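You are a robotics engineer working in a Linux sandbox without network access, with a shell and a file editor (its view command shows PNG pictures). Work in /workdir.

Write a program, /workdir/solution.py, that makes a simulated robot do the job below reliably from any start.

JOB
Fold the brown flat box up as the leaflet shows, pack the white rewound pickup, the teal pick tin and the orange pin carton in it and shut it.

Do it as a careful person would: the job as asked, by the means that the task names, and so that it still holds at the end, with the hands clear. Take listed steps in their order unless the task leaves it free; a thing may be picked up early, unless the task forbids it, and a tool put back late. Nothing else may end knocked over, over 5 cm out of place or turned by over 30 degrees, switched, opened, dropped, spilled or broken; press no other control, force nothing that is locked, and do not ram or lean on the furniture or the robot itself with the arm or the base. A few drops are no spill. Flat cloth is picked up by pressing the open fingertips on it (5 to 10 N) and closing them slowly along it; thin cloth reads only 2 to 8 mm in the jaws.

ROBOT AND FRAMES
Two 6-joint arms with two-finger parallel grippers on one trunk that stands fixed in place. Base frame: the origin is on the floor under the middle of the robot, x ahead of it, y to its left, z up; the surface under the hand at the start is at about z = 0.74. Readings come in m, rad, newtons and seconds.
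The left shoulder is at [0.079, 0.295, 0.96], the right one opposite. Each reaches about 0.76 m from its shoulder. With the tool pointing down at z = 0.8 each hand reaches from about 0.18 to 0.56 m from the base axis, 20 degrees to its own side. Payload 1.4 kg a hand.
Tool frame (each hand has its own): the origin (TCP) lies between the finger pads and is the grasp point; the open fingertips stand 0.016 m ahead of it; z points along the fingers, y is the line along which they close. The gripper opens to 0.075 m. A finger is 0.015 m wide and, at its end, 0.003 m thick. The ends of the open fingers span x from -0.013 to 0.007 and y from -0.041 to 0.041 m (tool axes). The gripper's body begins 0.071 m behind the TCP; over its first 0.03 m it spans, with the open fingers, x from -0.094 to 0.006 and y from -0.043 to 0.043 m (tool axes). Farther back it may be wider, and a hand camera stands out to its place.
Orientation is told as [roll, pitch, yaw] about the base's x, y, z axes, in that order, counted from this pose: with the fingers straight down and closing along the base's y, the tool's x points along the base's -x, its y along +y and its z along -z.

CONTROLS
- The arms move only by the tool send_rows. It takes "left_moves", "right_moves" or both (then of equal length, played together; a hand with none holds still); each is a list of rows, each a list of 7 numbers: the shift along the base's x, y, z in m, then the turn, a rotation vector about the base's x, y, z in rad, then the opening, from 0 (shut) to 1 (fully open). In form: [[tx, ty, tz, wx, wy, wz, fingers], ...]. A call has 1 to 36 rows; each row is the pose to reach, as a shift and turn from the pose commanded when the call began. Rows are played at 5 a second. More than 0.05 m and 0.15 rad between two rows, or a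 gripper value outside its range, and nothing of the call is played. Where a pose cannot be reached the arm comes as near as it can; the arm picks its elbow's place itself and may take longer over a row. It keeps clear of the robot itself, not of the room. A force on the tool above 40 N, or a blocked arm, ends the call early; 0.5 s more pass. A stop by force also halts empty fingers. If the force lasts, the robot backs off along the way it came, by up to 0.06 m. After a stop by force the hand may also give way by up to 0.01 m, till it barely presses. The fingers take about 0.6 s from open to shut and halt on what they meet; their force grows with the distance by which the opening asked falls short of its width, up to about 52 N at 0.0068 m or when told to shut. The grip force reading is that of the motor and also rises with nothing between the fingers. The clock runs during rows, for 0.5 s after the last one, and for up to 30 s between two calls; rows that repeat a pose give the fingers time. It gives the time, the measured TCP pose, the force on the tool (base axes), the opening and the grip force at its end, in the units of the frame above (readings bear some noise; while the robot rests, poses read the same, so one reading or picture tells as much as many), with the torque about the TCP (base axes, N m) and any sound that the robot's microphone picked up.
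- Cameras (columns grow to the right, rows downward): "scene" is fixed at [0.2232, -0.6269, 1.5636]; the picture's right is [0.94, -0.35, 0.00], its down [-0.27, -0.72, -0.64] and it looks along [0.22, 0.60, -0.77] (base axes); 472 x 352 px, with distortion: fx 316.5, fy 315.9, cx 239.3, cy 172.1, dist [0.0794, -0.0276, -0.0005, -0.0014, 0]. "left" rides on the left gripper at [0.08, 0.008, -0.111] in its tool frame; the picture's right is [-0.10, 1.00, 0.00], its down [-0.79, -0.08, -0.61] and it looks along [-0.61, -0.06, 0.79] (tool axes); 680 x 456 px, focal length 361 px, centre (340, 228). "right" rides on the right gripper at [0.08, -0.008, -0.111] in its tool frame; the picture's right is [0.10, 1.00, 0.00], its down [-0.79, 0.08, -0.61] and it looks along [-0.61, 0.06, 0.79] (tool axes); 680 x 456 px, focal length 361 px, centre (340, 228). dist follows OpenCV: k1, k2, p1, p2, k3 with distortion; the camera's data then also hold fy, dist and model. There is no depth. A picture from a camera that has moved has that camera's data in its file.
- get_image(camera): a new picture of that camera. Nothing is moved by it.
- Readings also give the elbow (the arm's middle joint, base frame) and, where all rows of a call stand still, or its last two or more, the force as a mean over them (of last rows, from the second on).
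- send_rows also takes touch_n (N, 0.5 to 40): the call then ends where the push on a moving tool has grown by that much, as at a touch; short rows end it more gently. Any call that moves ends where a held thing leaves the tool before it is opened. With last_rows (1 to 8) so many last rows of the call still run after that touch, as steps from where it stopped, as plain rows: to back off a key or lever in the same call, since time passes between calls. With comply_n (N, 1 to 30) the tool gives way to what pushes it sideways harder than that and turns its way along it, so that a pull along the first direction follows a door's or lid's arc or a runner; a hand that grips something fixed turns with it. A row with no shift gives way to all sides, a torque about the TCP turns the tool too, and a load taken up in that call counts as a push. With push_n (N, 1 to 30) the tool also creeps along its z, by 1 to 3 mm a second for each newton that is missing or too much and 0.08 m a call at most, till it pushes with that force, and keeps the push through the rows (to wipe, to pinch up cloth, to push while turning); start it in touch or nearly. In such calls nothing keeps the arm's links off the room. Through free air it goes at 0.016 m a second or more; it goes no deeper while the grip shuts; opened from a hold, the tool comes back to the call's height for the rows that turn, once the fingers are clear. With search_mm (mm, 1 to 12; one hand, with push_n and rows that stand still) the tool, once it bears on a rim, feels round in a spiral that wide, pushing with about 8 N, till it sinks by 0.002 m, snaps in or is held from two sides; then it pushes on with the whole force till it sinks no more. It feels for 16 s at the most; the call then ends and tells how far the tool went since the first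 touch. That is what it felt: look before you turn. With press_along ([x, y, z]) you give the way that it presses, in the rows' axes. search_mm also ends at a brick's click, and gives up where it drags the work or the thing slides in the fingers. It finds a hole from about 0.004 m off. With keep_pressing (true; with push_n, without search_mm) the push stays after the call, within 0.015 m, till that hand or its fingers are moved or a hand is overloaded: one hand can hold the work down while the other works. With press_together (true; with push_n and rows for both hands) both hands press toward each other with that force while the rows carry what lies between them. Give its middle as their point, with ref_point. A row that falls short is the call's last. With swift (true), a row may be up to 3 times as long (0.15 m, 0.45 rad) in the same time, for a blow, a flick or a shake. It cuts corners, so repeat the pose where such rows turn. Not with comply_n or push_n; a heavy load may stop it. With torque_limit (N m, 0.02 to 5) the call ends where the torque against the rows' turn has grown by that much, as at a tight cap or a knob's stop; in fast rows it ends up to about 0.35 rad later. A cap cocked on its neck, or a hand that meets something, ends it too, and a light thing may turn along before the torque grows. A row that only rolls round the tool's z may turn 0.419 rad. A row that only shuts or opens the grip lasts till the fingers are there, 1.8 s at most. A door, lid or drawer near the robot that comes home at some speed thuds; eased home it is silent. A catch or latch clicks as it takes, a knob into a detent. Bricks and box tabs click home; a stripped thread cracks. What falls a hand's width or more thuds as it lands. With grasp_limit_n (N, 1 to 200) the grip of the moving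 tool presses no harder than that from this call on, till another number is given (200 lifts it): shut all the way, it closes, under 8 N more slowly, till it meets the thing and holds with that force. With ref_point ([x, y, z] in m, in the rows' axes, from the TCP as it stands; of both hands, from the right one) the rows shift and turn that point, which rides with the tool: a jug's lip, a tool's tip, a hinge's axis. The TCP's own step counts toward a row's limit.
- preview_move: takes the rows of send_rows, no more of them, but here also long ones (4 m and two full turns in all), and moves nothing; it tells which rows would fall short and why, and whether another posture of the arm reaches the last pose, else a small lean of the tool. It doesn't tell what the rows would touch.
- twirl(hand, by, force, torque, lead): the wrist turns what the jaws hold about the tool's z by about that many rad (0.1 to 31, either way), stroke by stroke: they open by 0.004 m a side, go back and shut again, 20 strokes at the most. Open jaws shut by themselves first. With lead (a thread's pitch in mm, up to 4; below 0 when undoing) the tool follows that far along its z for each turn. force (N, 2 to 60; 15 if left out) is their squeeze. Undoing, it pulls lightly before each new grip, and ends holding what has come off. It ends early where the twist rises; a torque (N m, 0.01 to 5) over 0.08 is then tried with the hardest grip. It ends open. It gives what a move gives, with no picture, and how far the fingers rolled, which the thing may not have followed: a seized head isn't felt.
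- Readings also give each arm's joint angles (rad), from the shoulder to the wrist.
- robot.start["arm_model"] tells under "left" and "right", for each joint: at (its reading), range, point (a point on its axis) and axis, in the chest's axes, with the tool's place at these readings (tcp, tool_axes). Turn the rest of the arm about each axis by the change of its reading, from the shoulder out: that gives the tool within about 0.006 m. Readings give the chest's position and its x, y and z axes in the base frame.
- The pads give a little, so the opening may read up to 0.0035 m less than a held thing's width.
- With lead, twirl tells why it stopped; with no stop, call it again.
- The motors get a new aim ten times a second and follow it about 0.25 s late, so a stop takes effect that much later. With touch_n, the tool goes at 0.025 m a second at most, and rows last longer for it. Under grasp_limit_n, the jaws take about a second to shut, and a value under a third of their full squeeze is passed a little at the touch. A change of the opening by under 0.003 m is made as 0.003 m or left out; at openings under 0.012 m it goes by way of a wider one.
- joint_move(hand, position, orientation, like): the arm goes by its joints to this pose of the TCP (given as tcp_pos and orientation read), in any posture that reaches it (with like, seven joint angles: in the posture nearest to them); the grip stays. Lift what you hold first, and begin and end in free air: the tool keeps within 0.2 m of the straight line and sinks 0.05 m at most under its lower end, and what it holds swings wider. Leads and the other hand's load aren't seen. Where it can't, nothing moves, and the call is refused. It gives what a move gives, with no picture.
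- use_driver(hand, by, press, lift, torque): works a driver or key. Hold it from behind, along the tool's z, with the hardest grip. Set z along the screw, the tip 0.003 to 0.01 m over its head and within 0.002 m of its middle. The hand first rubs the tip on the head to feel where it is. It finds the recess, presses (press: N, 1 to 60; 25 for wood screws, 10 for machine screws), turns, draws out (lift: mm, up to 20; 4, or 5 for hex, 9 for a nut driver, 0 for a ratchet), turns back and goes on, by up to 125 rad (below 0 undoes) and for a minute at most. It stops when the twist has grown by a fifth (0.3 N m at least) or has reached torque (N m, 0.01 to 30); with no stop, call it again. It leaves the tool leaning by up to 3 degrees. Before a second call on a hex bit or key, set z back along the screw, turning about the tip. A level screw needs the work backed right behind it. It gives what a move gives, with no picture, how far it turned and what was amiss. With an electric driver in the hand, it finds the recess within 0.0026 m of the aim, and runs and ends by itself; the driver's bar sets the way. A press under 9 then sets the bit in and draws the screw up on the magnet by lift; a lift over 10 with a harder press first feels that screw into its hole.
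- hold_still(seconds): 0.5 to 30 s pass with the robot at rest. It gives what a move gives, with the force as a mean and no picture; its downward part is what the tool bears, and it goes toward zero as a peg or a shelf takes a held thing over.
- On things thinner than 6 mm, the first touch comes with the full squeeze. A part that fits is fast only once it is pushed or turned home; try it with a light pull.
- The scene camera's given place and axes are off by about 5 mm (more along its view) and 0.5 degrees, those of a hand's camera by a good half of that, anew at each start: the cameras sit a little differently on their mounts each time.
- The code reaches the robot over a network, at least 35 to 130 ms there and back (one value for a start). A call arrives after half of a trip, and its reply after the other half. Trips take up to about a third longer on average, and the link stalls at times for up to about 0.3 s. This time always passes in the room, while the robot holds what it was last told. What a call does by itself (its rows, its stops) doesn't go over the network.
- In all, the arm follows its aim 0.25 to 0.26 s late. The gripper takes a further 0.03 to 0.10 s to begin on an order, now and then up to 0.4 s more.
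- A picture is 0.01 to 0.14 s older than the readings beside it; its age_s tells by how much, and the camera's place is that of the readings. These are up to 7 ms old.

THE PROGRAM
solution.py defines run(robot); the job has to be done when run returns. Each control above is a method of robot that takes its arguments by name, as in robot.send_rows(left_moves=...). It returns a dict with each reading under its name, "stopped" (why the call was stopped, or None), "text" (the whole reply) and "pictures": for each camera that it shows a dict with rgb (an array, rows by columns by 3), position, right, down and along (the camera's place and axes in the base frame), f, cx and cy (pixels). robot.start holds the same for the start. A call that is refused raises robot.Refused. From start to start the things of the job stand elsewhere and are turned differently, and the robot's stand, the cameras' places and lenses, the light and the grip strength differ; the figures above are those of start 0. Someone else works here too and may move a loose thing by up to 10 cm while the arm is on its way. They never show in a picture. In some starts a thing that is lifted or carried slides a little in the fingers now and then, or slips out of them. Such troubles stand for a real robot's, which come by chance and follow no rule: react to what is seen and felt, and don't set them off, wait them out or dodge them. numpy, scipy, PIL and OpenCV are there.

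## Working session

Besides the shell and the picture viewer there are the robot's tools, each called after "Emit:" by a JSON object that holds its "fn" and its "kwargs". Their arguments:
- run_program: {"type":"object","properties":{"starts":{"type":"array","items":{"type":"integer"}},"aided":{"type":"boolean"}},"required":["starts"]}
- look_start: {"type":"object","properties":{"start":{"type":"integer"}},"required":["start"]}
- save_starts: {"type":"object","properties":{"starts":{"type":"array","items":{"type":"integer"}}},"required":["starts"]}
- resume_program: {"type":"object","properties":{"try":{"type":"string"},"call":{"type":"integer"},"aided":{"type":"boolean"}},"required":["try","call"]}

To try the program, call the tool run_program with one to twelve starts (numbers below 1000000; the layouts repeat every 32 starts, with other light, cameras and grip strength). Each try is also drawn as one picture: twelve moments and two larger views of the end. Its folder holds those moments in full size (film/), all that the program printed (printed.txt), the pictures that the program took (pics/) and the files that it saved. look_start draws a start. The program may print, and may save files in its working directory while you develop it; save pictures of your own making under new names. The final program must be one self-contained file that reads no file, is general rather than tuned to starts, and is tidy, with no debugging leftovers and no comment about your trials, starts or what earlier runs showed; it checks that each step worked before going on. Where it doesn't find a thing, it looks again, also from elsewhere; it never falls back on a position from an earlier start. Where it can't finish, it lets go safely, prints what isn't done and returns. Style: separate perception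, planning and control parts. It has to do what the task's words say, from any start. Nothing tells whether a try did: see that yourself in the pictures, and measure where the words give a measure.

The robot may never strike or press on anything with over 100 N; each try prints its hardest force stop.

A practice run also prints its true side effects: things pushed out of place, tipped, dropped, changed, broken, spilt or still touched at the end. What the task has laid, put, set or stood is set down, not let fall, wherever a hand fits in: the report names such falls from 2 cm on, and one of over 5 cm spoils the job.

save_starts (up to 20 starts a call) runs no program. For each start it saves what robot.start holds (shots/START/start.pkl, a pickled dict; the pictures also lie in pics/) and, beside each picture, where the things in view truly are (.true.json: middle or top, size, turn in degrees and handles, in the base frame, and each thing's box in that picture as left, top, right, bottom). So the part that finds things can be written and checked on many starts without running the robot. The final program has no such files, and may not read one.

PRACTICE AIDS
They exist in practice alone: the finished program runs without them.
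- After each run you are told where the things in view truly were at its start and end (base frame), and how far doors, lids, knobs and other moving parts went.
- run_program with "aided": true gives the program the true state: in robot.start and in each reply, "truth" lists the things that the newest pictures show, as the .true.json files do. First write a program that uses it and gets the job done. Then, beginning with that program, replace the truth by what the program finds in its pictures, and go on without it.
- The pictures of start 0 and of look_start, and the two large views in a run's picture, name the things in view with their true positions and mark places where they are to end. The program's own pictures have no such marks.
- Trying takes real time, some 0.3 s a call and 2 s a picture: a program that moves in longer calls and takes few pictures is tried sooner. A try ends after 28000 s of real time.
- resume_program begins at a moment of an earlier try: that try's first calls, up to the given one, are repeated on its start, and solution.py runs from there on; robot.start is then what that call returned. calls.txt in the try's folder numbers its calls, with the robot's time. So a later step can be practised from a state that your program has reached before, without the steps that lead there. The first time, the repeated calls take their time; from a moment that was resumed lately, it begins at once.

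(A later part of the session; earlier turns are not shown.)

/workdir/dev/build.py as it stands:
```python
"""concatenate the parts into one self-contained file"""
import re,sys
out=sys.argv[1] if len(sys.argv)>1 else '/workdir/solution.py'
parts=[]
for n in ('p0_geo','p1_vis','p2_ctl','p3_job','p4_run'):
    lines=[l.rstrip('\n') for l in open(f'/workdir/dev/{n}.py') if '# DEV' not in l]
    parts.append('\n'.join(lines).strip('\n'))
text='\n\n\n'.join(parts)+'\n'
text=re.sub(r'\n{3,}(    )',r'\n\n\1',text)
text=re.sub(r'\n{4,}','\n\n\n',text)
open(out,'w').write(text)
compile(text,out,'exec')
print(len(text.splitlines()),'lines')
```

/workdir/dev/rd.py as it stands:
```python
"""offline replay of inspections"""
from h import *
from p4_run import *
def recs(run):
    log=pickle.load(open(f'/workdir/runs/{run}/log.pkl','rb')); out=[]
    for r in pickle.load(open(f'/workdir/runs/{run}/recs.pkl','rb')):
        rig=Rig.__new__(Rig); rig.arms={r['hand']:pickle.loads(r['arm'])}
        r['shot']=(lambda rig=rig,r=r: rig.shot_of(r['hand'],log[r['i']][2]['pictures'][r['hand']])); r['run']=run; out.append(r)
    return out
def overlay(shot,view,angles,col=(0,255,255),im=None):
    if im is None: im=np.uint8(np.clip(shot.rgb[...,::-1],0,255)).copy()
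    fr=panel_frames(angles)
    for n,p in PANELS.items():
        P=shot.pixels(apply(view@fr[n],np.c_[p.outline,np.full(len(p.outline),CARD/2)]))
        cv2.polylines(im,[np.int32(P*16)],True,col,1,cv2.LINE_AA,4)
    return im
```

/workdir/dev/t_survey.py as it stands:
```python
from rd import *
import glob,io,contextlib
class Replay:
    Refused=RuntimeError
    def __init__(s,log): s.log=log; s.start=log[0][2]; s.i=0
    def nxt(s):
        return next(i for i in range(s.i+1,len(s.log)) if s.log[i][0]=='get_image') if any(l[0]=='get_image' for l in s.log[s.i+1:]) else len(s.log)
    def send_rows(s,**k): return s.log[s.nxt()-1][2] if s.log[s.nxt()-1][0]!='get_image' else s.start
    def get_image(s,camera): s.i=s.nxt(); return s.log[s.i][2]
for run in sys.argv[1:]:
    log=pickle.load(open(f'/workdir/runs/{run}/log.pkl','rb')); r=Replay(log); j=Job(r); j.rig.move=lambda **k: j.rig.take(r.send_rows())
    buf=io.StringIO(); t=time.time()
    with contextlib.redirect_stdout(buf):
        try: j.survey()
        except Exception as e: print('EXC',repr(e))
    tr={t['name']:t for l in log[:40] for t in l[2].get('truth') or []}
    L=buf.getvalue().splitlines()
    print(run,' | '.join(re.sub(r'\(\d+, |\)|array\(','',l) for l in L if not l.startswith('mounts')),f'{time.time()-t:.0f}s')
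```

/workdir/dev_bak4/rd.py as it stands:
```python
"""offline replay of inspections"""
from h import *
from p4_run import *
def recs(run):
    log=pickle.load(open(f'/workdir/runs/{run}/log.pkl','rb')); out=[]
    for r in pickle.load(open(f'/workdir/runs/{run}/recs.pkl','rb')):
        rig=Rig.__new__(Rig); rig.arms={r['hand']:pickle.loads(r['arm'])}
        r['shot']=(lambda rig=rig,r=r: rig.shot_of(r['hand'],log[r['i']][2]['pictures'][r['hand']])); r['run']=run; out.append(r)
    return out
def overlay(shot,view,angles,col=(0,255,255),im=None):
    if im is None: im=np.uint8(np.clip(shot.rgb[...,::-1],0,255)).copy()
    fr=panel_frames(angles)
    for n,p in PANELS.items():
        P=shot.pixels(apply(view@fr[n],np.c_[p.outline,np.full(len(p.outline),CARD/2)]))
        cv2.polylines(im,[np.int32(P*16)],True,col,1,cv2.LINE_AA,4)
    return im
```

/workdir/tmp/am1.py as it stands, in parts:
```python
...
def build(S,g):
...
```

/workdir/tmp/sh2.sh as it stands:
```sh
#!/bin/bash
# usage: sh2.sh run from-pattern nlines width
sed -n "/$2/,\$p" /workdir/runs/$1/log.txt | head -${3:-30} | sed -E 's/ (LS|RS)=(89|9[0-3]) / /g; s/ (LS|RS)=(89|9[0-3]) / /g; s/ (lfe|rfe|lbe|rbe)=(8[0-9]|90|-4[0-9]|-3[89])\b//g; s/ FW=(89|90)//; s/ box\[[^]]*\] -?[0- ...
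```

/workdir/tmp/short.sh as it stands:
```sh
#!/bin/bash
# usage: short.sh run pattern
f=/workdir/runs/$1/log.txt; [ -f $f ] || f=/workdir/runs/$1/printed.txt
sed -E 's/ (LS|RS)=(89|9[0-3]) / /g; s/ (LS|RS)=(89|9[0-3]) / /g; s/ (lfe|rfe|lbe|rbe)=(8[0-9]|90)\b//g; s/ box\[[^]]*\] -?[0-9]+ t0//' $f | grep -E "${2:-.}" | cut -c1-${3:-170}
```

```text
truly, at the start (base frame, m): brown flat box middle [0.442, 0.103, 0.741], turned -105.0 degrees; white rewound pickup middle [0.482, 0.312, 0.749], turned -31.0 degrees; brown flat box inside top [0.443, 0.103, 0.743], turned -105.0 degrees; teal pick tin middle [0.621, -0.131, 0.748], turned -155.0 degrees; orange pin carton middle [0.358, -0.076, 0.748], turned -146.0 degrees; brown flat box left front ear middle [0.394, 0.238, 0.741], turned to -0.0 degrees (shut 90.0, open 0.0); brown flat box inner wall middle [0.318, 0.136, 0.741], turned to -0.0 degrees (shut 90.0, open 0.0); brown flat box wall top middle [0.342, 0.13, 0.741], turned to -0.0 degrees (shut 90.0, open 0.0); brown flat box right front ear middle [0.334, 0.01, 0.741], turned to -0.0 degrees (shut 90.0, open 0.0); brown flat box front wall middle [0.366, 0.123, 0.741], turned to -0.0 degrees (shut 90.0, open 0.0); brown flat box right side middle [0.412, -0.011, 0.741], turned to 0.0 degrees (shut 90.0, open 0.0); brown flat box left side middle [0.472, 0.218, 0.741], turned to 0.0 degrees (shut 90.0, open 0.0); small valve middle [0.458, -0.229, 0.778], turned -90.0 degrees; brown flat box right back ear middle [0.487, -0.03, 0.741], turned to 0.0 degrees (shut 90.0, open 0.0); rectifier valve middle [0.458, -0.281, 0.794], turned -55.0 degrees; brown flat box left back ear middle [0.547, 0.198, 0.741], turned to 0.0 degrees (shut 90.0, open 0.0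)
truly, at the end (base frame, m): brown flat box inside top [0.392, 0.111, 0.743], turned -83.0 degrees; brown flat box left side middle [0.379, 0.206, 0.763], turned to 89.7 degrees (shut 90.0, open 0.0); brown flat box left lid wing middle [0.385, 0.2, 0.767], turned to 99.1 degrees (shut 90.0, open 0.0); rectifier valve middle [0.458, -0.281, 0.794], turned -55.0 degrees; black amplifier knob middle [0.4, -0.37, 0.749], turned -130.0 degrees; black amplifier knob middle [0.4, -0.43, 0.749], turned -105.0 degrees; brown flat box wall top middle [0.337, 0.104, 0.784], turned to 93.3 degrees (shut 90.0, open 0.0); brown flat box lid middle [0.397, 0.111, 0.782], turned to 95.4 degrees (shut 90.0, open 0.0); brown flat box front wall middle [0.334, 0.104, 0.763], turned to 89.3 degrees (shut 90.0, open 0.0); brown flat box inner wall middle [0.341, 0.105, 0.763], turned to 85.8 degrees (shut 90.0, open 0.0); brown flat box lid flap middle [0.345, 0.105, 0.762], turned to 84.1 degrees (shut 90.0, open 0.0); brown flat box back wall middle [0.447, 0.117, 0.763], turned to 87.3 degrees (shut 90.0, open 0.0); valve block middle [0.52, -0.255, 0.749], turned -90.0 degrees; power valve middle [0.582, -0.281, 0.788], turned -120.0 degrees; small valve middle [0.582, -0.229, 0.778], turned -90.0 degrees; brown flat box right lid wing middle [0.406, 0.023, 0.767], turned to 100.8 degrees (shut 90.0, open 0.0)
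truly, parts that move: brown flat box left front ear turns from 90 (shut) to 0 (open) degrees: -0 at the start, -77.7 to 146.8 on the way, 89.5 at the end; brown flat box inner wall turns from 90 (shut) to 0 (open) degrees: -0 at the start, -4.2 to 107.5 on the way, 85.8 at the end; brown flat box wall top turns from 90 (shut) to 0 (open) degrees: -0 at the start, -4.8 to 98.3 on the way, 93.3 at the end; brown flat box right front ear turns from 90 (shut) to 0 (open) degrees: -0 at the start, -77.8 to 149 on the way, 89.5 at the end; brown flat box front wall turns from 90 (shut) to 0 (open) degrees: -0 at the start, -2.5 to 90.6 on the way, 89.3 at the end; brown flat box right side turns from 90 (shut) to 0 (open) degrees: 0 at the start, 0 to 160.5 on the way, 90 at the end; brown flat box left side turns from 90 (shut) to 0 (open) degrees: 0 at the start, 0 to 160.5 on the way, 89.7 at the end; brown flat box right back ear turns from 90 (shut) to 0 (open) degrees: 0 at the start, -77.7 to 146.4 on the way, 89.4 at the end
DONE

start 43: the program ran to its end; ended at 844 s after 303 calls; force stops 0; side effects: none; picture: runs/081_start43/film.png
truly, at the start (base frame, m): brown flat box middle [0.444, 0.048, 0.741], turned -73.0 degrees; white rewound pickup middle [0.557, 0.282, 0.749], turned -65.0 degrees; brown flat box inside top [0.445, 0.049, 0.743], turned -73.0 degrees; teal pick tin middle [0.63, -0.099, 0.748], turned -140.0 degrees; orange pin carton middle [0.32, -0.119, 0.748], turned 14.0 degrees; brown flat box left front ear middle [0.332, 0.137, 0.741], turned to -0.0 degrees (shut 90.0, open 0.0); brown flat box left side middle [0.408, 0.161, 0.741], turned to 0.0 degrees (shut 90.0, open 0.0); brown flat box wall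 top middle [0.345, 0.017, 0.741], turned to -0.0 degrees (shut 90.0, open 0.0); brown flat box front wall middle [0.369, 0.025, 0.741], turned to -0.0 degrees (shut 90.0, open 0.0); brown flat box inner wall middle [0.322, 0.01, 0.741], turned to -0.0 degrees (shut 90.0, open 0.0); brown flat box right front ear middle [0.403, -0.089, 0.741], turned to -0.0 degrees (shut 90.0, open 0.0); brown flat box left back ear middle [0.482, 0.184, 0.741], turned to 0.0 degrees (shut 90.0, open 0.0); small valve middle [0.408, -0.279, 0.778], turned -90.0 degrees; rectifier valve middle [0.408, -0.331, 0.794], turned -55.0 degrees; brown flat box back wall middle [0.518, 0.072, 0.741], turned to -0.0 degrees (shut 90.0, open 0.0); small valve middle [0.47, -0.279, 0.778], turned -90.0 degrees
truly, at the end (base frame, m): brown flat box inside top [0.377, 0.061, 0.743], turned -86.0 degrees; rectifier valve middle [0.408, -0.331, 0.794], turned -55.0 degrees; small valve middle [0.408, -0.279, 0.778], turned -90.0 degrees; black amplifier knob middle [0.35, -0.42, 0.749], turned -130.0 degrees; power valve middle [0.47, -0.331, 0.788], turned -70.0 degrees; small valve middle [0.47, -0.279, 0.778], turned -90.0 degrees; brown flat box left side middle [0.37, 0.157, 0.763], turned to 90.0 degrees (shut 90.0, open 0.0); brown flat box left lid wing middle [0.375, 0.151, 0.767], turned to 97.7 degrees (shut 90.0, open 0.0); black amplifier knob middle [0.35, -0.48, 0.749], turned -105.0 degrees; valve block middle [0.47, -0.305, 0.749], turned -90.0 degrees; power valve middle [0.532, -0.331, 0.788], turned -120.0 degrees; small valve middle [0.532, -0.279, 0.778], turned -90.0 degrees; brown flat box wall top middle [0.322, 0.058, 0.785], turned to 87.4 degrees (shut 90.0, open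 0.0); brown flat box lid middle [0.383, 0.061, 0.782], turned to 95.0 degrees (shut 90.0, open 0.0); brown flat box inner wall middle [0.326, 0.058, 0.764], turned to 91.7 degrees (shut 90.0, open 0.0); brown flat box front wall middle [0.319, 0.057, 0.763], turned to 89.3 degrees (shut 90.0, open 0.0)
truly, parts that move: brown flat box left front ear turns from 90 (shut) to 0 (open) degrees: -0 at the start, -76.6 to 147.8 on the way, 89.5 at the end; brown flat box left side turns from 90 (shut) to 0 (open) degrees: 0 at the start, 0 to 160.1 on the way, 90 at the end; brown flat box wall top turns from 90 (shut) to 0 (open) degrees: -0 at the start, -0 to 98.4 on the way, 87.4 at the end; brown flat box front wall turns from 90 (shut) to 0 (open) degrees: -0 at the start, -0.8 to 90.6 on the way, 89.3 at the end; brown flat box inner wall turns from 90 (shut) to 0 (open) degrees: -0 at the start, -0 to 109.7 on the way, 91.7 at the end; brown flat box right front ear turns from 90 (shut) to 0 (open) degrees: -0 at the start, -77.1 to 148.1 on the way, 89.5 at the end; brown flat box left back ear turns from 90 (shut) to 0 (open) degrees: 0 at the start, -76.6 to 146.9 on the way, 89.3 at the end; brown flat box back wall turns from 90 (shut) to 0 (open) degrees: -0 at the start, -0.2 to 90.6 on the way, 87.2 at the end
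DONE

start 44: the program ran to its end; ended at 767 s after 278 calls; force stops 0; side effects: none; picture: runs/081_start44/film.png
truly, at the start (base frame, m): brown flat box middle [0.321, 0.04, 0.741], turned -85.0 degrees; white rewound pickup middle [0.415, 0.278, 0.749], turned 55.0 degrees; brown flat box inside top [0.322, 0.041, 0.743], turned -85.0 degrees; teal pick tin middle [0.493, -0.201, 0.748], turned 87.0 degrees; orange pin carton middle [0.26, -0.183, 0.748], turned -116.0 degrees; small valve middle [0.358, -0.279, 0.778], turned -90.0 degrees; brown flat box left side middle [0.31, 0.158, 0.741], turned to 0.0 degrees (shut 90.0, open 0.0); small valve middle [0.42, -0.279, 0.778], turned -90.0 degrees; brown flat box left front ear middle [0.23, 0.15, 0.741], turned to -0.0 degrees (shut 90.0, open 0.0); brown flat box left back ear middle [0.387, 0.165, 0.741], turned to 0.0 degrees (shut 90.0, open 0.0); rectifier valve middle [0.358, -0.331, 0.794], turned -55.0 degrees; brown flat box right side middle [0.332, -0.077, 0.741], turned to 0.0 degrees (shut 90.0, open 0.0); brown flat box right back ear middle [0.409, -0.07, 0.741], turned to 0.0 degrees (shut 90.0, open 0.0); brown flat box front wall middle [0.243, 0.033, 0.741], turned to -0.0 degrees (shut 90.0, open 0.0); brown flat box back wall middle [0.399, 0.048, 0.741], turned to -0.0 degrees (shut 90.0, open 0.0); power valve middle [0.42, -0.331, 0.788], turned -70.0 degrees
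truly, at the end (base frame, m): brown flat box middle [0.37, 0.032, 0.741], turned -85.0 degrees; white rewound pickup middle [0.415, 0.278, 0.749], turned 55.0 degrees; brown flat box inside top [0.372, 0.032, 0.743], turned -85.0 degrees; teal pick tin middle [0.493, -0.201, 0.748], turned 87.0 degrees; orange pin carton middle [0.374, 0.044, 0.751], turned -174.0 degrees; small valve middle [0.482, -0.279, 0.778], turned -90.0 degrees; small valve middle [0.42, -0.279, 0.778], turned -90.0 degrees; power valve middle [0.482, -0.331, 0.788], turned -120.0 degrees; power valve middle [0.42, -0.331, 0.788], turned -70.0 degrees; small valve middle [0.358, -0.279, 0.778], turned -90.0 degrees; brown flat box right lid wing middle [0.501, -0.045, 0.815], turned to 101.7 degrees (shut 90.0, open 0.0); rectifier valve middle [0.358, -0.331, 0.794], turned -55.0 degrees; valve block middle [0.42, -0.305, 0.749], turned -90.0 degrees; brown flat box right side middle [0.38, -0.065, 0.763], turned to 89.8 degrees (shut 90.0, open 0.0); brown flat box right back ear middle [0.432, -0.035, 0.763], turned to 85.3 degrees (shut 90.0, open 0.0); white power plug middle [0.377, 0.426, 0.745], turned 90.0 degrees
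truly, parts that move: brown flat box left side turns from 90 (shut) to 0 (open) degrees: 0 at the start, 0 to 160.1 on the way, 90 at the end; brown flat box left front ear turns from 90 (shut) to 0 (open) degrees: -0 at the start, -76.5 to 147.4 on the way, 89.5 at the end; brown flat box left back ear turns from 90 (shut) to 0 (open) degrees: 0 at the start, -76.5 to 146.8 on the way, 85.5 at the end; brown flat box right side turns from 90 (shut) to 0 (open) degrees: 0 at the start, 0 to 160.4 on the way, 89.8 at the end; brown flat box right back ear turns from 90 (shut) to 0 (open) degrees: 0 at the start, -77.4 to 146.3 on the way, 85.3 at the end; brown flat box front wall turns from 90 (shut) to 0 (open) degrees: -0 at the start, -1 to 90.6 on the way, 89.3 at the end; brown flat box back wall turns from 90 (shut) to 0 (open) degrees: -0 at the start, -0.3 to 45.5 on the way, 38.8 at the end; brown flat box wall top turns from 90 (shut) to 0 (open) degrees: -0 at the start, -0 to 98.4 on the way, 83.6 at the end
GIVEUP the tin can't be packed

start 45: the program ran to its end; ended at 793 s after 289 calls; force stops 0; side effects: none; picture: runs/081_start45/film.png
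truly, at the start (base frame, m): brown flat box middle [0.441, 0.122, 0.741], turned -119.0 degrees; white rewound pickup middle [0.386, 0.343, 0.749], turned 67.0 degrees; brown flat box inside top [0.443, 0.121, 0.743], turned -119.0 degrees; teal pick tin middle [0.393, -0.106, 0.748], turned -6.0 degrees; orange pin carton middle [0.486, -0.144, 0.748], turned 130.0 degrees; brown flat box inner wall middle [0.33, 0.184, 0.741], turned to -0.0 degrees (shut 90.0, open 0.0); brown flat box wall top middle [0.351, 0.172, 0.741], turned to -0.0 degrees (shut 90.0, open 0.0); brown flat box front wall middle [0.373, 0.16, 0.741], turned to -0.0 degrees (shut 90.0, open 0.0); small valve middle [0.408, -0.229, 0.778], turned -90.0 degrees; brown flat box left front ear middle [0.428, 0.264, 0.741], turned to -0.0 degrees (shut 90.0, open 0.0); brown flat box right side middle [0.383, 0.019, 0.741], turned to 0.0 degrees (shut 90.0, open 0.0); brown flat box right front ear middle [0.313, 0.058, 0.741], turned to -0.0 degrees (shut 90.0, open 0.0); brown flat box right back ear middle [0.451, -0.019, 0.741], turned to 0.0 degrees (shut 90.0, open 0.0); rectifier valve middle [0.408, -0.281, 0.794], turned -55.0 degrees; brown flat box left side middle [0.499, 0.225, 0.741], turned to 0.0 degrees (shut 90.0, open 0.0); small valve middle [0.47, -0.229, 0.778], turned -90.0 degrees
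truly, at the end (base frame, m): brown flat box inside top [0.383, 0.06, 0.743], turned -89.0 degrees; rectifier valve middle [0.408, -0.281, 0.794], turned -55.0 degrees; black amplifier knob middle [0.35, -0.37, 0.749], turned -130.0 degrees; small valve middle [0.408, -0.229, 0.778], turned -90.0 degrees; black amplifier knob middle [0.35, -0.43, 0.749], turned -105.0 degrees; power valve middle [0.47, -0.281, 0.788], turned -70.0 degrees; small valve middle [0.47, -0.229, 0.778], turned -90.0 degrees; brown flat box left side middle [0.38, 0.156, 0.763], turned to 89.9 degrees (shut 90.0, open 0.0); brown flat box left lid wing middle [0.385, 0.15, 0.766], turned to 98.1 degrees (shut 90.0, open 0.0); valve block middle [0.47, -0.255, 0.749], turned -90.0 degrees; white power lead middle [0.316, 0.5, 0.742]; power valve middle [0.532, -0.281, 0.788], turned -120.0 degrees; white power plug middle [0.427, 0.476, 0.745], turned 90.0 degrees; small valve middle [0.532, -0.229, 0.778], turned -90.0 degrees; brown flat box wall top middle [0.327, 0.059, 0.785], turned to 87.7 degrees (shut 90.0, open 0.0); white power plug middle [0.427, 0.524, 0.745], turned 90.0 degrees
truly, parts that move: brown flat box inner wall turns from 90 (shut) to 0 (open) degrees: -0 at the start, -0 to 109.7 on the way, 91.4 at the end; brown flat box wall top turns from 90 (shut) to 0 (open) degrees: -0 at the start, -0 to 98.5 on the way, 87.7 at the end; brown flat box front wall turns from 90 (shut) to 0 (open) degrees: -0 at the start, -1.3 to 90.6 on the way, 89.3 at the end; brown flat box left front ear turns from 90 (shut) to 0 (open) degrees: -0 at the start, -77.3 to 146.7 on the way, 89.5 at the end; brown flat box right side turns from 90 (shut) to 0 (open) degrees: 0 at the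 start, 0 to 160.5 on the way, 90.2 at the end; brown flat box right front ear turns from 90 (shut) to 0 (open) degrees: -0 at the start, -77.7 to 149.5 on the way, 89.5 at the end; brown flat box right back ear turns from 90 (shut) to 0 (open) degrees: 0 at the start, -77.7 to 143.2 on the way, 89.4 at the end; brown flat box left side turns from 90 (shut) to 0 (open) degrees: 0 at the start, 0 to 160.3 on the way, 89.9 at the end
DONE

start 47: the program ran to its end; ended at 661 s after 218 calls; force stops 0; side effects: none; picture: runs/081_start47/film.png
truly, at the start (base frame, m): brown flat box middle [0.444, 0.07, 0.741], turned -101.0 degrees; white rewound pickup middle [0.395, 0.305, 0.749], turned -68.0 degrees; brown flat box inside top [0.446, 0.07, 0.743], turned -101.0 degrees; teal pick tin middle [0.558, -0.139, 0.748], turned -168.0 degrees; orange pin carton middle [0.393, -0.137, 0.748], turned 55.0 degrees; brown flat box inner wall middle [0.319, 0.093, 0.741], turned to -0.0 degrees (shut 90.0, open 0.0); brown flat box wall top middle [0.343, 0.089, 0.741], turned to -0.0 degrees (shut 90.0, open 0.0); black amplifier knob middle [0.35, -0.42, 0.749], turned -130.0 degrees; black amplifier knob middle [0.35, -0.48, 0.749], turned -105.0 degrees; brown flat box front wall middle [0.367, 0.084, 0.741], turned to -0.0 degrees (shut 90.0, open 0.0); rectifier valve middle [0.408, -0.331, 0.794], turned -55.0 degrees; brown flat box left front ear middle [0.387, 0.201, 0.741], turned to -0.0 degrees (shut 90.0, open 0.0); brown flat box right front ear middle [0.344, -0.031, 0.741], turned to -0.0 degrees (shut 90.0, open 0.0); small valve middle [0.408, -0.279, 0.778], turned -90.0 degrees; brown flat box left side middle [0.466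, 0.186, 0.741], turned to 0.0 degrees (shut 90.0, open 0.0); power valve middle [0.47, -0.331, 0.788], turned -70.0 degrees
truly, at the end (base frame, m): brown flat box middle [0.386, 0.07, 0.742], turned -87.0 degrees; white rewound pickup middle [0.395, 0.305, 0.749], turned -68.0 degrees; brown flat box inside top [0.388, 0.07, 0.743], turned -87.0 degrees; teal pick tin middle [0.558, -0.139, 0.748], turned -168.0 degrees; orange pin carton middle [0.454, -0.139, 0.748], turned 56.0 degrees; brown flat box right side middle [0.391, -0.026, 0.763], turned to 91.6 degrees (shut 90.0, open 0.0); brown flat box left side middle [0.381, 0.166, 0.763], turned to 90.0 degrees (shut 90.0, open 0.0); brown flat box right back ear middle [0.449, 0.001, 0.762], turned to 75.7 degrees (shut 90.0, open 0.0); brown flat box left back ear middle [0.438, 0.145, 0.763], turned to 83.9 degrees (shut 90.0, open 0.0); brown flat box wall top middle [0.333, 0.067, 0.785], turned to 89.6 degrees (shut 90.0, open 0.0); brown flat box right lid wing middle [0.545, -0.023, 0.754], turned to 56.1 degrees (shut 90.0, open 0.0); brown flat box inner wall middle [0.337, 0.067, 0.763], turned to 89.5 degrees (shut 90.0, open 0.0); brown flat box front wall middle [0.329, 0.067, 0.763], turned to 89.3 degrees (shut 90.0, open 0.0); white power plug middle [0.427, 0.426, 0.745], turned 90.0 degrees; brown flat box back wall middle [0.464, 0.074, 0.742], turned to -0.2 degrees (shut 90.0, open 0.0); white power lead middle [0.316, 0.45, 0.742]
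truly, parts that move: brown flat box inner wall turns from 90 (shut) to 0 (open) degrees: -0 at the start, -0 to 109 on the way, 89.5 at the end; brown flat box wall top turns from 90 (shut) to 0 (open) degrees: -0 at the start, -0 to 98.8 on the way, 89.6 at the end; brown flat box front wall turns from 90 (shut) to 0 (open) degrees: -0 at the start, -1.6 to 90.6 on the way, 89.3 at the end; brown flat box left front ear turns from 90 (shut) to 0 (open) degrees: -0 at the start, -78 to 146.4 on the way, 89.5 at the end; brown flat box right front ear turns from 90 (shut) to 0 (open) degrees: -0 at the start, -78.4 to 151.7 on the way, 89.6 at the end; brown flat box left side turns from 90 (shut) to 0 (open) degrees: 0 at the start, 0 to 160.6 on the way, 90 at the end; brown flat box right side turns from 90 (shut) to 0 (open) degrees: 0 at the start, 0 to 160.7 on the way, 91.6 at the end; brown flat box back wall turns from 90 (shut) to 0 (open) degrees: -0 at the start, -0.2 to 3.2 on the way, -0.2 at the end
GIVEUP the step 'wing' fails

start 48: the program ran to its end; ended at 639 s after 242 calls; force stops 0; side effects: none; picture: runs/081_start48/film.png
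truly, at the start (base frame, m): brown flat box middle [0.428, -0.038, 0.741], turned -102.0 degrees; white rewound pickup middle [0.575, 0.123, 0.749], turned -35.0 degrees; brown flat box inside top [0.43, -0.039, 0.743], turned -102.0 degrees; teal pick tin middle [0.328, -0.282, 0.748], turned -161.0 degrees; orange pin carton middle [0.493, -0.268, 0.748], turned -171.0 degrees; brown flat box left front ear middle [0.373, 0.093, 0.741], turned to -0.0 degrees (shut 90.0, open 0.0); brown flat box inner wall middle [0.303, -0.013, 0.741], turned to -0.0 degrees (shut 90.0, open 0.0); brown flat box wall top middle [0.327, -0.018, 0.741], turned to -0.0 degrees (shut 90.0, open 0.0); brown flat box front wall middle [0.351, -0.023, 0.741], turned to -0.0 degrees (shut 90.0, open 0.0); brown flat box left side middle [0.452, 0.077, 0.741], turned to 0.0 degrees (shut 90.0, open 0.0); brown flat box right front ear middle [0.326, -0.138, 0.741], turned to -0.0 degrees (shut 90.0, open 0.0); brown flat box right side middle [0.404, -0.154, 0.741], turned to 0.0 degrees (shut 90.0, open 0.0); brown flat box left back ear middle [0.528, 0.062, 0.741], turned to 0.0 degrees (shut 90.0, open 0.0); white power plug middle [0.427, 0.276, 0.745], turned 90.0 degrees; white power lead middle [0.316, 0.3, 0.742]; brown flat box back wall middle [0.505, -0.054, 0.741], turned to -0.0 degrees (shut 90.0, open 0.0)
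truly, at the end (base frame, m): brown flat box middle [0.431, -0.036, 0.741], turned -100.0 degrees; white rewound pickup middle [0.636, 0.111, 0.749], turned -34.0 degrees; brown flat box inside top [0.433, -0.037, 0.743], turned -100.0 degrees; teal pick tin middle [0.328, -0.282, 0.748], turned -161.0 degrees; orange pin carton middle [0.438, -0.022, 0.751], turned 170.0 degrees; brown flat box right lid wing middle [0.536, -0.147, 0.814], turned to 98.9 degrees (shut 90.0, open 0.0); brown flat box lid flap middle [0.594, -0.066, 0.85], turned to 67.6 degrees (shut 90.0, open 0.0); brown flat box right back ear middle [0.473, -0.118, 0.763], turned to 84.8 degrees (shut 90.0, open 0.0); brown flat box lid middle [0.56, -0.06, 0.801], turned to 0.8 degrees (shut 90.0, open 0.0); brown flat box right side middle [0.414, -0.131, 0.763], turned to 89.5 degrees (shut 90.0, open 0.0); brown flat box wall top middle [0.379, -0.027, 0.784], turned to 91.0 degrees (shut 90.0, open 0.0); brown flat box back wall middle [0.504, -0.05, 0.755], turned to 38.5 degrees (shut 90.0, open 0.0); white power lead middle [0.316, 0.3, 0.742]; brown flat box inner wall middle [0.383, -0.027, 0.763], turned to 88.0 degrees (shut 90.0, open 0.0); brown flat box front wall middle [0.375, -0.026, 0.763], turned to 89.3 degrees (shut 90.0, open 0.0); brown flat box left lid wing middle [0.568, 0.029, 0.814], turned to 101.7 degrees (shut 90.0, open 0.0)
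truly, parts that move: brown flat box left front ear turns from 90 (shut) to 0 (open) degrees: -0 at the start, -77.9 to 147.7 on the way, 89.5 at the end; brown flat box inner wall turns from 90 (shut) to 0 (open) degrees: -0 at the start, -0 to 108.7 on the way, 88 at the end; brown flat box wall top turns from 90 (shut) to 0 (open) degrees: -0 at the start, -0 to 98.5 on the way, 91 at the end; brown flat box front wall turns from 90 (shut) to 0 (open) degrees: -0 at the start, -1.4 to 90.7 on the way, 89.3 at the end; brown flat box left side turns from 90 (shut) to 0 (open) degrees: 0 at the start, 0 to 160.5 on the way, 89.5 at the end; brown flat box right front ear turns from 90 (shut) to 0 (open) degrees: -0 at the start, -77.9 to 147.8 on the way, 89.5 at the end; brown flat box right side turns from 90 (shut) to 0 (open) degrees: 0 at the start, 0 to 160.5 on the way, 89.5 at the end; brown flat box left back ear turns from 90 (shut) to 0 (open) degrees: 0 at the start, -77.9 to 144.7 on the way, 84.8 at the end
GIVEUP the tin isn't to be found

start 49: the program ran to its end; ended at 764 s after 283 calls; force stops 0; side effects: none; picture: runs/081_start49/film.png
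truly, at the start (base frame, m): brown flat box middle [0.389, -0.007, 0.741], turned -70.0 degrees; white rewound pickup middle [0.29, 0.227, 0.749], turned -151.0 degrees; brown flat box inside top [0.391, -0.007, 0.743], turned -70.0 degrees; teal pick tin middle [0.484, -0.243, 0.748], turned -171.0 degrees; orange pin carton middle [0.412, -0.194, 0.748], turned 113.0 degrees; brown flat box right front ear middle [0.353, -0.146, 0.741], turned to -0.0 degrees (shut 90.0, open 0.0); brown flat box left side middle [0.349, 0.104, 0.741], turned to 0.0 degrees (shut 90.0, open 0.0); brown flat box left front ear middle [0.274, 0.076, 0.741], turned to -0.0 degrees (shut 90.0, open 0.0); brown flat box right side middle [0.429, -0.119, 0.741], turned to 0.0 degrees (shut 90.0, open 0.0); small valve middle [0.358, -0.329, 0.778], turned -90.0 degrees; brown flat box left back ear middle [0.422, 0.13, 0.741], turned to 0.0 degrees (shut 90.0, open 0.0); small valve middle [0.42, -0.329, 0.778], turned -90.0 degrees; brown flat box front wall middle [0.315, -0.034, 0.741], turned to -0.0 degrees (shut 90.0, open 0.0); brown flat box wall top middle [0.292, -0.042, 0.741], turned to -0.0 degrees (shut 90.0, open 0.0); brown flat box inner wall middle [0.269, -0.051, 0.741], turned to -0.0 degrees (shut 90.0, open 0.0); brown flat box right back ear middle [0.502, -0.092, 0.741], turned to 0.0 degrees (shut 90.0, open 0.0)
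truly, at the end (base frame, m): brown flat box middle [0.386, 0.015, 0.741], turned -80.0 degrees; white rewound pickup middle [0.242, 0.152, 0.749], turned -145.0 degrees; brown flat box inside top [0.388, 0.016, 0.743], turned -80.0 degrees; teal pick tin middle [0.397, -0.028, 0.751], turned -134.0 degrees; orange pin carton middle [0.389, 0.026, 0.751], turned -170.0 degrees; small valve middle [0.358, -0.329, 0.778], turned -90.0 degrees; rectifier valve middle [0.358, -0.381, 0.794], turned -55.0 degrees; small valve middle [0.42, -0.329, 0.778], turned -90.0 degrees; power valve middle [0.42, -0.381, 0.788], turned -70.0 degrees; brown flat box left side middle [0.369, 0.11, 0.763], turned to 90.0 degrees (shut 90.0, open 0.0); brown flat box wall top middle [0.333, 0.006, 0.785], turned to 82.4 degrees (shut 90.0, open 0.0); valve block middle [0.42, -0.355, 0.749], turned -90.0 degrees; brown flat box front wall middle [0.33, 0.005, 0.763], turned to 89.4 degrees (shut 90.0, open 0.0); brown flat box inner wall middle [0.337, 0.007, 0.764], turned to 96.5 degrees (shut 90.0, open 0.0); small valve middle [0.482, -0.329, 0.778], turned -90.0 degrees; power valve middle [0.482, -0.381, 0.788], turned -120.0 degrees
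truly, parts that move: brown flat box right front ear turns from 90 (shut) to 0 (open) degrees: -0 at the start, -76.9 to 145.8 on the way, 89.5 at the end; brown flat box left side turns from 90 (shut) to 0 (open) degrees: 0 at the start, 0 to 159.9 on the way, 90 at the end; brown flat box left front ear turns from 90 (shut) to 0 (open) degrees: -0 at the start, -75.9 to 149.6 on the way, 89.5 at the end; brown flat box right side turns from 90 (shut) to 0 (open) degrees: 0 at the start, 0 to 160.2 on the way, 89.6 at the end; brown flat box left back ear turns from 90 (shut) to 0 (open) degrees: 0 at the start, -75.8 to 147.6 on the way, 85.6 at the end; brown flat box front wall turns from 90 (shut) to 0 (open) degrees: -0 at the start, -1.1 to 90.6 on the way, 89.4 at the end; brown flat box wall top turns from 90 (shut) to 0 (open) degrees: -0 at the start, -0 to 98.4 on the way, 82.4 at the end; brown flat box inner wall turns from 90 (shut) to 0 (open) degrees: -0 at the start, -0 to 110.2 on the way, 96.5 at the end
GIVEUP the pickup can't be packed

start 50: the program ran to its end; ended at 781 s after 275 calls; force stops 0; side effects: none; picture: runs/081_start50/film.png
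truly, at the start (base frame, m): brown flat box middle [0.491, 0.043, 0.741], turned -120.0 degrees; white rewound pickup middle [0.602, 0.232, 0.749], turned -29.0 degrees; brown flat box inside top [0.492, 0.042, 0.743], turned -120.0 degrees; teal pick tin middle [0.411, -0.141, 0.748], turned 2.0 degrees; orange pin carton middle [0.526, -0.198, 0.748], turned -19.0 degrees; brown flat box inner wall middle [0.38, 0.106, 0.741], turned to -0.0 degrees (shut 90.0, open 0.0); brown flat box wall top middle [0.401, 0.094, 0.741], turned to -0.0 degrees (shut 90.0, open 0.0); brown flat box right front ear middle [0.363, -0.02, 0.741], turned to -0.0 degrees (shut 90.0, open 0.0); brown flat box front wall middle [0.423, 0.082, 0.741], turned to -0.0 degrees (shut 90.0, open 0.0); brown flat box right side middle [0.432, -0.06, 0.741], turned to 0.0 degrees (shut 90.0, open 0.0); brown flat box left front ear middle [0.48, 0.185, 0.741], turned to -0.0 degrees (shut 90.0, open 0.0); brown flat box right back ear middle [0.5, -0.098, 0.741], turned to 0.0 degrees (shut 90.0, open 0.0); brown flat box left side middle [0.55, 0.145, 0.741], turned to 0.0 degrees (shut 90.0, open 0.0); small valve middle [0.458, -0.329, 0.778], turned -90.0 degrees; brown flat box right lid wing middle [0.571, -0.127, 0.741], turned to 0.0 degrees (shut 90.0, open 0.0); brown flat box back wall middle [0.559, 0.004, 0.741], turned to -0.0 degrees (shut 90.0, open 0.0)
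truly, at the end (base frame, m): brown flat box inside top [0.39, 0.046, 0.743], turned -92.0 degrees; white power lead middle [0.366, 0.4, 0.742]; rectifier valve middle [0.458, -0.381, 0.794], turned -55.0 degrees; small valve middle [0.458, -0.329, 0.778], turned -90.0 degrees; brown flat box left side middle [0.391, 0.143, 0.763], turned to 89.9 degrees (shut 90.0, open 0.0); black amplifier knob middle [0.4, -0.47, 0.749], turned -130.0 degrees; brown flat box left lid wing middle [0.396, 0.135, 0.766], turned to 99.1 degrees (shut 90.0, open 0.0); white power plug middle [0.477, 0.376, 0.745], turned 90.0 degrees; small valve middle [0.52, -0.329, 0.778], turned -90.0 degrees; power valve middle [0.52, -0.381, 0.788], turned -70.0 degrees; yellow patch lead middle [0.356, 0.51, 0.743]; white power plug middle [0.477, 0.424, 0.745], turned 90.0 degrees; valve block middle [0.52, -0.355, 0.749], turned -90.0 degrees; black amplifier knob middle [0.4, -0.53, 0.749], turned -105.0 degrees; brown flat box wall top middle [0.334, 0.048, 0.785], turned to 88.3 degrees (shut 90.0, open 0.0); yellow patch plug middle [0.467, 0.486, 0.747], turned 90.0 degrees
truly, parts that move: brown flat box inner wall turns from 90 (shut) to 0 (open) degrees: -0 at the start, -3.8 to 110.7 on the way, 90.7 at the end; brown flat box wall top turns from 90 (shut) to 0 (open) degrees: -0 at the start, -4.2 to 98.3 on the way, 88.3 at the end; brown flat box right front ear turns from 90 (shut) to 0 (open) degrees: -0 at the start, -78.1 to 147.2 on the way, 89.5 at the end; brown flat box front wall turns from 90 (shut) to 0 (open) degrees: -0 at the start, -1.2 to 90.6 on the way, 89.3 at the end; brown flat box right side turns from 90 (shut) to 0 (open) degrees: 0 at the start, 0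 to 160.6 on the way, 89.9 at the end; brown flat box left front ear turns from 90 (shut) to 0 (open) degrees: -0 at the start, -77.8 to 145.9 on the way, 89.5 at the end; brown flat box right back ear turns from 90 (shut) to 0 (open) degrees: 0 at the start, -78.1 to 146.8 on the way, 89.4 at the end; brown flat box left side turns from 90 (shut) to 0 (open) degrees: 0 at the start, 0 to 160.5 on the way, 89.9 at the end
DONE

start 56: the program ran to its end; ended at 344 s after 119 calls; force stops 0; side effects: none; picture: runs/081_start56/film.png
truly, at the start (base frame, m): brown flat box middle [0.325, 0.115, 0.741], turned -85.0 degrees; white rewound pickup middle [0.356, 0.31, 0.749], turned 152.0 degrees; brown flat box inside top [0.327, 0.115, 0.743], turned -85.0 degrees; teal pick tin middle [0.475, -0.125, 0.748], turned -4.0 degrees; orange pin carton middle [0.278, -0.109, 0.748], turned -11.0 degrees; brown flat box right front ear middle [0.257, -0.01, 0.741], turned to -0.0 degrees (shut 90.0, open 0.0); brown flat box right side middle [0.337, -0.003, 0.741], turned to 0.0 degrees (shut 90.0, open 0.0); brown flat box left side middle [0.314, 0.232, 0.741], turned to 0.0 degrees (shut 90.0, open 0.0); brown flat box left back ear middle [0.391, 0.24, 0.741], turned to 0.0 degrees (shut 90.0, open 0.0); brown flat box front wall middle [0.248, 0.107, 0.741], turned to -0.0 degrees (shut 90.0, open 0.0); brown flat box wall top middle [0.223, 0.105, 0.741], turned to -0.0 degrees (shut 90.0, open 0.0); brown flat box right back ear middle [0.414, 0.005, 0.741], turned to 0.0 degrees (shut 90.0, open 0.0); brown flat box inner wall middle [0.198, 0.103, 0.741], turned to -0.0 degrees (shut 90.0, open 0.0); small valve middle [0.308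, -0.229, 0.778], turned -90.0 degrees; brown flat box left lid wing middle [0.468, 0.236, 0.741], turned to 0.0 degrees (shut 90.0, open 0.0); brown flat box left front ear middle [0.234, 0.225, 0.741], turned to -0.0 degrees (shut 90.0, open 0.0)
truly, at the end (base frame, m): brown flat box middle [0.352, 0.068, 0.742], turned -87.0 degrees; white rewound pickup middle [0.356, 0.31, 0.749], turned 152.0 degrees; brown flat box inside top [0.354, 0.068, 0.743], turned -87.0 degrees; teal pick tin middle [0.475, -0.125, 0.748], turned -4.0 degrees; orange pin carton middle [0.278, -0.109, 0.748], turned -11.0 degrees; small valve middle [0.37, -0.229, 0.778], turned -90.0 degrees; small valve middle [0.308, -0.229, 0.778], turned -90.0 degrees; brown flat box right front ear middle [0.285, -0.049, 0.764], turned to -41.4 degrees (shut 90.0, open 0.0); brown flat box right side middle [0.357, -0.027, 0.763], turned to 92.0 degrees (shut 90.0, open 0.0); brown flat box left side middle [0.347, 0.164, 0.763], turned to 92.3 degrees (shut 90.0, open 0.0); brown flat box left front ear middle [0.268, 0.154, 0.763], turned to 12.4 degrees (shut 90.0, open 0.0); brown flat box right back ear middle [0.429, -0.04, 0.763], turned to -41.4 degrees (shut 90.0, open 0.0); brown flat box left back ear middle [0.418, 0.183, 0.763], turned to -40.7 degrees (shut 90.0, open 0.0); small valve middle [0.432, -0.229, 0.778], turned -90.0 degrees; rectifier valve middle [0.308, -0.281, 0.794], turned -55.0 degrees; power valve middle [0.37, -0.281, 0.788], turned -70.0 degrees
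truly, parts that move: brown flat box right front ear turns from 90 (shut) to 0 (open) degrees: -0 at the start, -77 to -0 on the way, -41.4 at the end; brown flat box right side turns from 90 (shut) to 0 (open) degrees: 0 at the start, 0 to 160.3 on the way, 92 at the end; brown flat box left side turns from 90 (shut) to 0 (open) degrees: 0 at the start, 0 to 159.8 on the way, 92.3 at the end; brown flat box left back ear turns from 90 (shut) to 0 (open) degrees: 0 at the start, -75.7 to 0.1 on the way, -40.7 at the end; brown flat box front wall turns from 90 (shut) to 0 (open) degrees: -0 at the start, -2.1 to -0 on the way, -0.8 at the end; brown flat box wall top turns from 90 (shut) to 0 (open) degrees: -0 at the start, -0 to 0.4 on the way, 0.4 at the end; brown flat box right back ear turns from 90 (shut) to 0 (open) degrees: 0 at the start, -77 to 0.2 on the way, -41.4 at the end; brown flat box inner wall turns from 90 (shut) to 0 (open) degrees: -0 at the start, -0 to 0.2 on the way, 0.2 at the end
GIVEUP the step 'ears' fails
```

```bash
cd /workdir
tmp/short.sh 081_start56 "^(carry|ears|  eases front)|setback|front " 230 | tail -12; echo; tmp/short.sh 081_start52 "^(carry|ears|  eases front)|setback|front " 230 | head -9; echo ---44; tmp/sh2.sh 081_start44 "^carton" 40 200 | cut -c1-220
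```

```text
ears: left hand out of reach, approached as far as the arm can: row 25 (row 25: the arm would meet the robot's body; short by 0.004 m and 0.035 rad)
[87] 250s setback: lfe=10 rbe=-41 FW=-1 |l tip[-94.3, -91.2, 13.5] P[0.0, 0.0, 0.0] w0 |r tip[56.9, 138.0, -3.2] P[1.0, 0.4, -10.3] w0
ears left 2
  eases front ear [([0.0, 7.0, 0.0], np.float64(1.9)), ([0.0, 0.0, 0.0], np.float64(0.0))]
[98] 282s front first: LS=94 lfe=48 rbe=-41 FW=-2 BW=1 box[352, 68, 742] -87 t1 |l tip[-68.3, -79.3, 13.6] P[2.1, 0.9, -1.4] w0
ears: left hand out of reach, approached as far as the arm can: row 25 (row 25: the arm would meet the robot's body; short by 0.004 m and 0.035 rad)
[100] 290s setback: lfe=11 rbe=-41 FW=-1 |l tip[-94.6, -90.9, 14.8] P[0.0, 0.0, 0.0] w0 |r tip[58.0, 137.0, -3.2] P[1.5, 0.1, -9.3] w0
ears left 3
  eases front ear [([0.0, 7.0, 0.0], np.float64(1.7)), ([0.0, 0.0, 0.0], np.float64(0.0))]
[111] 322s front first: LS=94 lfe=47 rbe=-41 FW=-2 box[352, 68, 742] -87 t1 |l tip[-68.1, -79.5, 14.1] P[2.9, 1.7, -5.3] w0
ears: left hand out of reach, approached as far as the arm can: row 25 (row 25: the arm would meet the robot's body; short by 0.004 m and 0.035 rad)
[113] 330s setback: lfe=12 rbe=-41 FW=-1 |l tip[-94.5, -91.5, 14.0] P[0.0, 0.0, 0.0] w0 |r tip[57.3, 137.9, -3.3] P[1.6, 0.1, -9.5] w0

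carry right [340.   96.9] -73.0
carry left [347.  108.9] -83.0
ears left 0
  eases front ear [([0.0, 7.0, 0.0], np.float64(9.0)), ([0.0, -8.0, 0.0], np.float64(0.2))]
[80] 227s front first: LS=94 lfe=47 rbe=-42 FW=-2 BW=1 rw=1 box[358, 104, 742] -83 t1 |l tip[-69.3, -80.9, 13.0] P[1.6, 1.0, -0.0] w0
ears: left hand out of reach, approached as far as the arm can: row 25 (row 25: the arm would meet the robot's body; short by 0.005 m and 0.035 rad)
[82] 235s setback: lfe=10 rbe=-42 FW=-1 rw=1 |l tip[-94.9, -90.2, 13.7] P[0.0, 0.0, 0.0] w0 |r tip[56.0, 136.7, -3.9] P[2.2, -0.1, -9.3] w0
ears left 1
  eases front ear [([0.0, 7.0, 0.0], np.float64(9.6)), ([0.0, -8.0, 0.0], np.float64(0.2))]
---44
carton right [2.  1.2]
[225] 670s picked: top=84 IW=95 |r [201.7,-127.7,3.9] P[0.2,0.1,0.1] w33
[226] 674s over: top=84 IW=95 BW=39 lid=1 |r [-13.7,5.5,63.0] P[0.2,-0.2,-0.6] w33
[228] 676s put: top=84 IW=95 BW=39 lid=1 |r [-12.0,5.2,6.1] P[-0.2,-0.2,-1.5] w33
  [231] fit side r n178 s0.97 d[-0.6,1.0,0.7] 0.2 
[231] 683s packed: top=84 IW=95 BW=39 lid=1 flap=67 rw=102 |r [69.4,-2.3,147.8] P[-0.2,-0.4,2.3] w0
  in box carton [-11.5   6.5] 90.66619212244858 0.9677803344931665
tin: it isn't where it was
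[238] 700s setback: rw=102 |l [-292.1,-58.9,200.1] P[0.1,-0.1,-0.8] w0 |r [270.6,97.6,117.9] P[0.4,0.3,-1.9] w75
tin: it isn't where it was
[249] 719s setback: rw=102 |l [-288.9,-58.8,200.0] P[-0.4,-0.2,-1.8] w0 |r [262.0,104.3,112.9] P[0.4,-0.3,0.7] w75
tin: it isn't where it was
[260] 738s setback: rw=102 |l [-290.7,-59.9,199.9] P[-0.3,0.2,-0.5] w0 |r [262.0,102.8,113.5] P[0.6,0.1,-0.3] w75
tin: it isn't where it was
[271] 756s setback: rw=102 |l [-292.5,-59.8,200.0] P[-0.2,0.1,0.3] w0 |r [266.3,94.5,116.4] P[0.3,0.2,-0.5] w75
GIVEUP the tin can't be packed
```

```bash
cd /workdir; echo ---47; tmp/sh2.sh 081_start47 "^wing right" 32 170; echo ---48;  grep -n -E "^(items|carton|tin|pickup|GIVE)" runs/081_start48/log.txt | cut -c1-200; echo ---49; grep -E "^(items|carton|tin|pickup|GIVE)" runs/081_start49/log.txt | cut -c1-200;  tmp/sh2.sh 081_start49 "^pickup" 14 200
```

```text
---47
wing right 0
  eases wing [([0.0,-7.0,0.0],np.float64(0.2)),([0.0,0.0,0.0],np.float64(0.0)),([0.0,-7.0,0.0],np.float64(0.2))]
[174] 519s touch: rbe=76 IW=89 lw=102 |r [136.1,162.1,-4.9] P[0.3,-1.1,-0.1] w0
[175] 521s push: rbe=76 IW=89 lw=102 |r [125.1,159.9,-5.0] P[-13.1,2.9,-7.7] w0
[176] 524s bite: rbe=76 IW=89 lw=102 |r [125.6,161.2,-3.2] P[-14.3,3.0,-7.6] w0
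[177] 526s caught 41 44: rbe=76 IW=89 lw=102 rw=48 |r [115.5,161.8,21.1] P[-13.3,2.7,-7.0] w0
[179] 535s peak: rbe=76 IW=89 lw=102 rw=56 |r [61.2,148.9,-5.7] P[-0.2,2.2,-10.3] w0
  [185] fit wing r n178 s0.99 d[0.4,1.0,-0.3] -0.2 rw?=55/56
wing: not yet as it should be: right wing
  [188] fit wing r n214 s1.01 d[0.4,0.2,-0.3] 0.0 rw?=55/56
wing right 1
  eases wing [([0.0,-7.0,0.0],np.float64(0.2)),([0.0,0.0,0.0],np.float64(0.0)),([0.0,-7.0,0.0],np.float64(0.2))]
[190] 573s peak: rbe=76 lw=102 rw=56 |r [61.9,146.8,-4.8] P[-0.4,1.9,-8.7] w0
  [196] fit wing r n229 s1.04 d[0.0,0.1,-0.4] -0.0 rw?=55/56
wing: not yet as it should be: right wing
  [199] fit wing r n221 s1.02 d[0.0,-0.1,-0.3] 0.0 rw?=55/56
wing right 2
  eases wing [([0.0,-7.0,0.0],np.float64(0.2)),([0.0,0.0,0.0],np.float64(0.0)),([0.0,-7.0,0.0],np.float64(0.2))]
[201] 610s peak: rbe=76 IW=89 lw=102 rw=56 |r [62.0,147.0,-5.0] P[-0.1,1.7,-8.4] w0
  [207] fit wing r n227 s1.05 d[-0.2,0.4,-0.4] 0.0 rw?=55/56
wing: not yet as it should be: right wing
  [210] fit wing r n229 s1.06 d[-0.0,-0.0,-0.2] -0.0 rw?=55/56
wing right 3
  eases wing [([0.0,-7.0,0.0],np.float64(0.2)),([0.0,0.0,0.0],np.float64(0.0)),([0.0,-7.0,0.0],np.float64(0.2))]
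[212] 645s peak: rbe=76 lw=102 rw=56 |r [62.5,146.1,-4.7] P[-0.2,1.9,-8.5] w0
  [218] fit wing r n223 s1.02 d[-0.1,-0.1,-0.2] 0.0 rw?=55/56
wing: not yet as it should be: right wing
GIVEUP the step 'wing' fails
---48
5:items {'pickup': array([571., 126.]), 'carton': array([ 495., -263.])} 0.26
99:carton right [-1.1  4.1]
106:GIVEUP the tin isn't to be found
---49
items {'pickup': array([313., 214.]), 'tin': array([ 481., -271.]), 'carton': array([ 412., -217.])} 0.212
carton right [-0. -5.]
tin right [-1.6 -3.6]
pickup left [2.3 0.5]
pickup: the jaws didn't shut on it as they should
pickup left [-0.5 -4.4]
pickup: left hand out of reach, approached as far as the arm can: row 4 (row 4: the arm would meet the robot's body; short by 0.022 m and 0.0 rad)
pickup left [-1.1 -1.8]
pickup: left hand out of reach, approached as far as the arm can: row 4 (row 4: the arm would meet the robot's body; short by 0.013 m and 0.0 rad)
pickup left [-2.1 -1.6]
pickup: left hand out of reach, approached as far as the arm can: row 4 (row 4: the arm would meet the robot's body; short by 0.014 m and 0.0 rad)
GIVEUP the pickup can't be packed
pickup left [2.3 0.5]
[237] 678s picked: |l [-229.6,-56.0,1.0] P[-0.9,0.3,11.7] w0
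pickup: the jaws didn't shut on it as they should
[237] 678s setback: |l [-229.6,-56.0,1.0] P[-0.9,0.3,11.7] w0 |r [298.9,-144.4,198.2] P[-0.5,0.4,5.4] w0
pickup left [-0.5 -4.4]
pickup: left hand out of reach,approached as far as the arm can: row 4 (row 4: the arm would meet the robot's body; short by 0.022 m and 0.0 rad)
[249] 698s setback: top=82 IW=96 |l [-160.4,-119.5,41.7] P[0.0,0.0,0.0] w44 |r [297.5,-143.3,200.3] P[0.1,-0.1,0.3] w0
pickup left [-1.1 -1.8]
pickup: left hand out of reach,approached as far as the arm can: row 4 (row 4: the arm would meet the robot's body; short by 0.013 m and 0.0 rad)
[262] 724s setback: top=82 IW=96 |l [-158.9,-118.5,40.7] P[0.0,0.0,0.0] w44 |r [297.6,-141.7,196.4] P[0.0,0.1,6.4] w0
pickup left [-2.1 -1.6]
pickup: left hand out of reach,approached as far as the arm can: row 4 (row 4: the arm would meet the robot's body; short by 0.014 m and 0.0 rad)
[275] 749s setback: top=82 IW=96 |l [-159.2,-119.2,40.1] P[0.0,0.0,0.0] w44 |r [298.3,-144.0,200.4] P[0.1,0.1,0.4] w0
GIVEUP the pickup can't be packed
```

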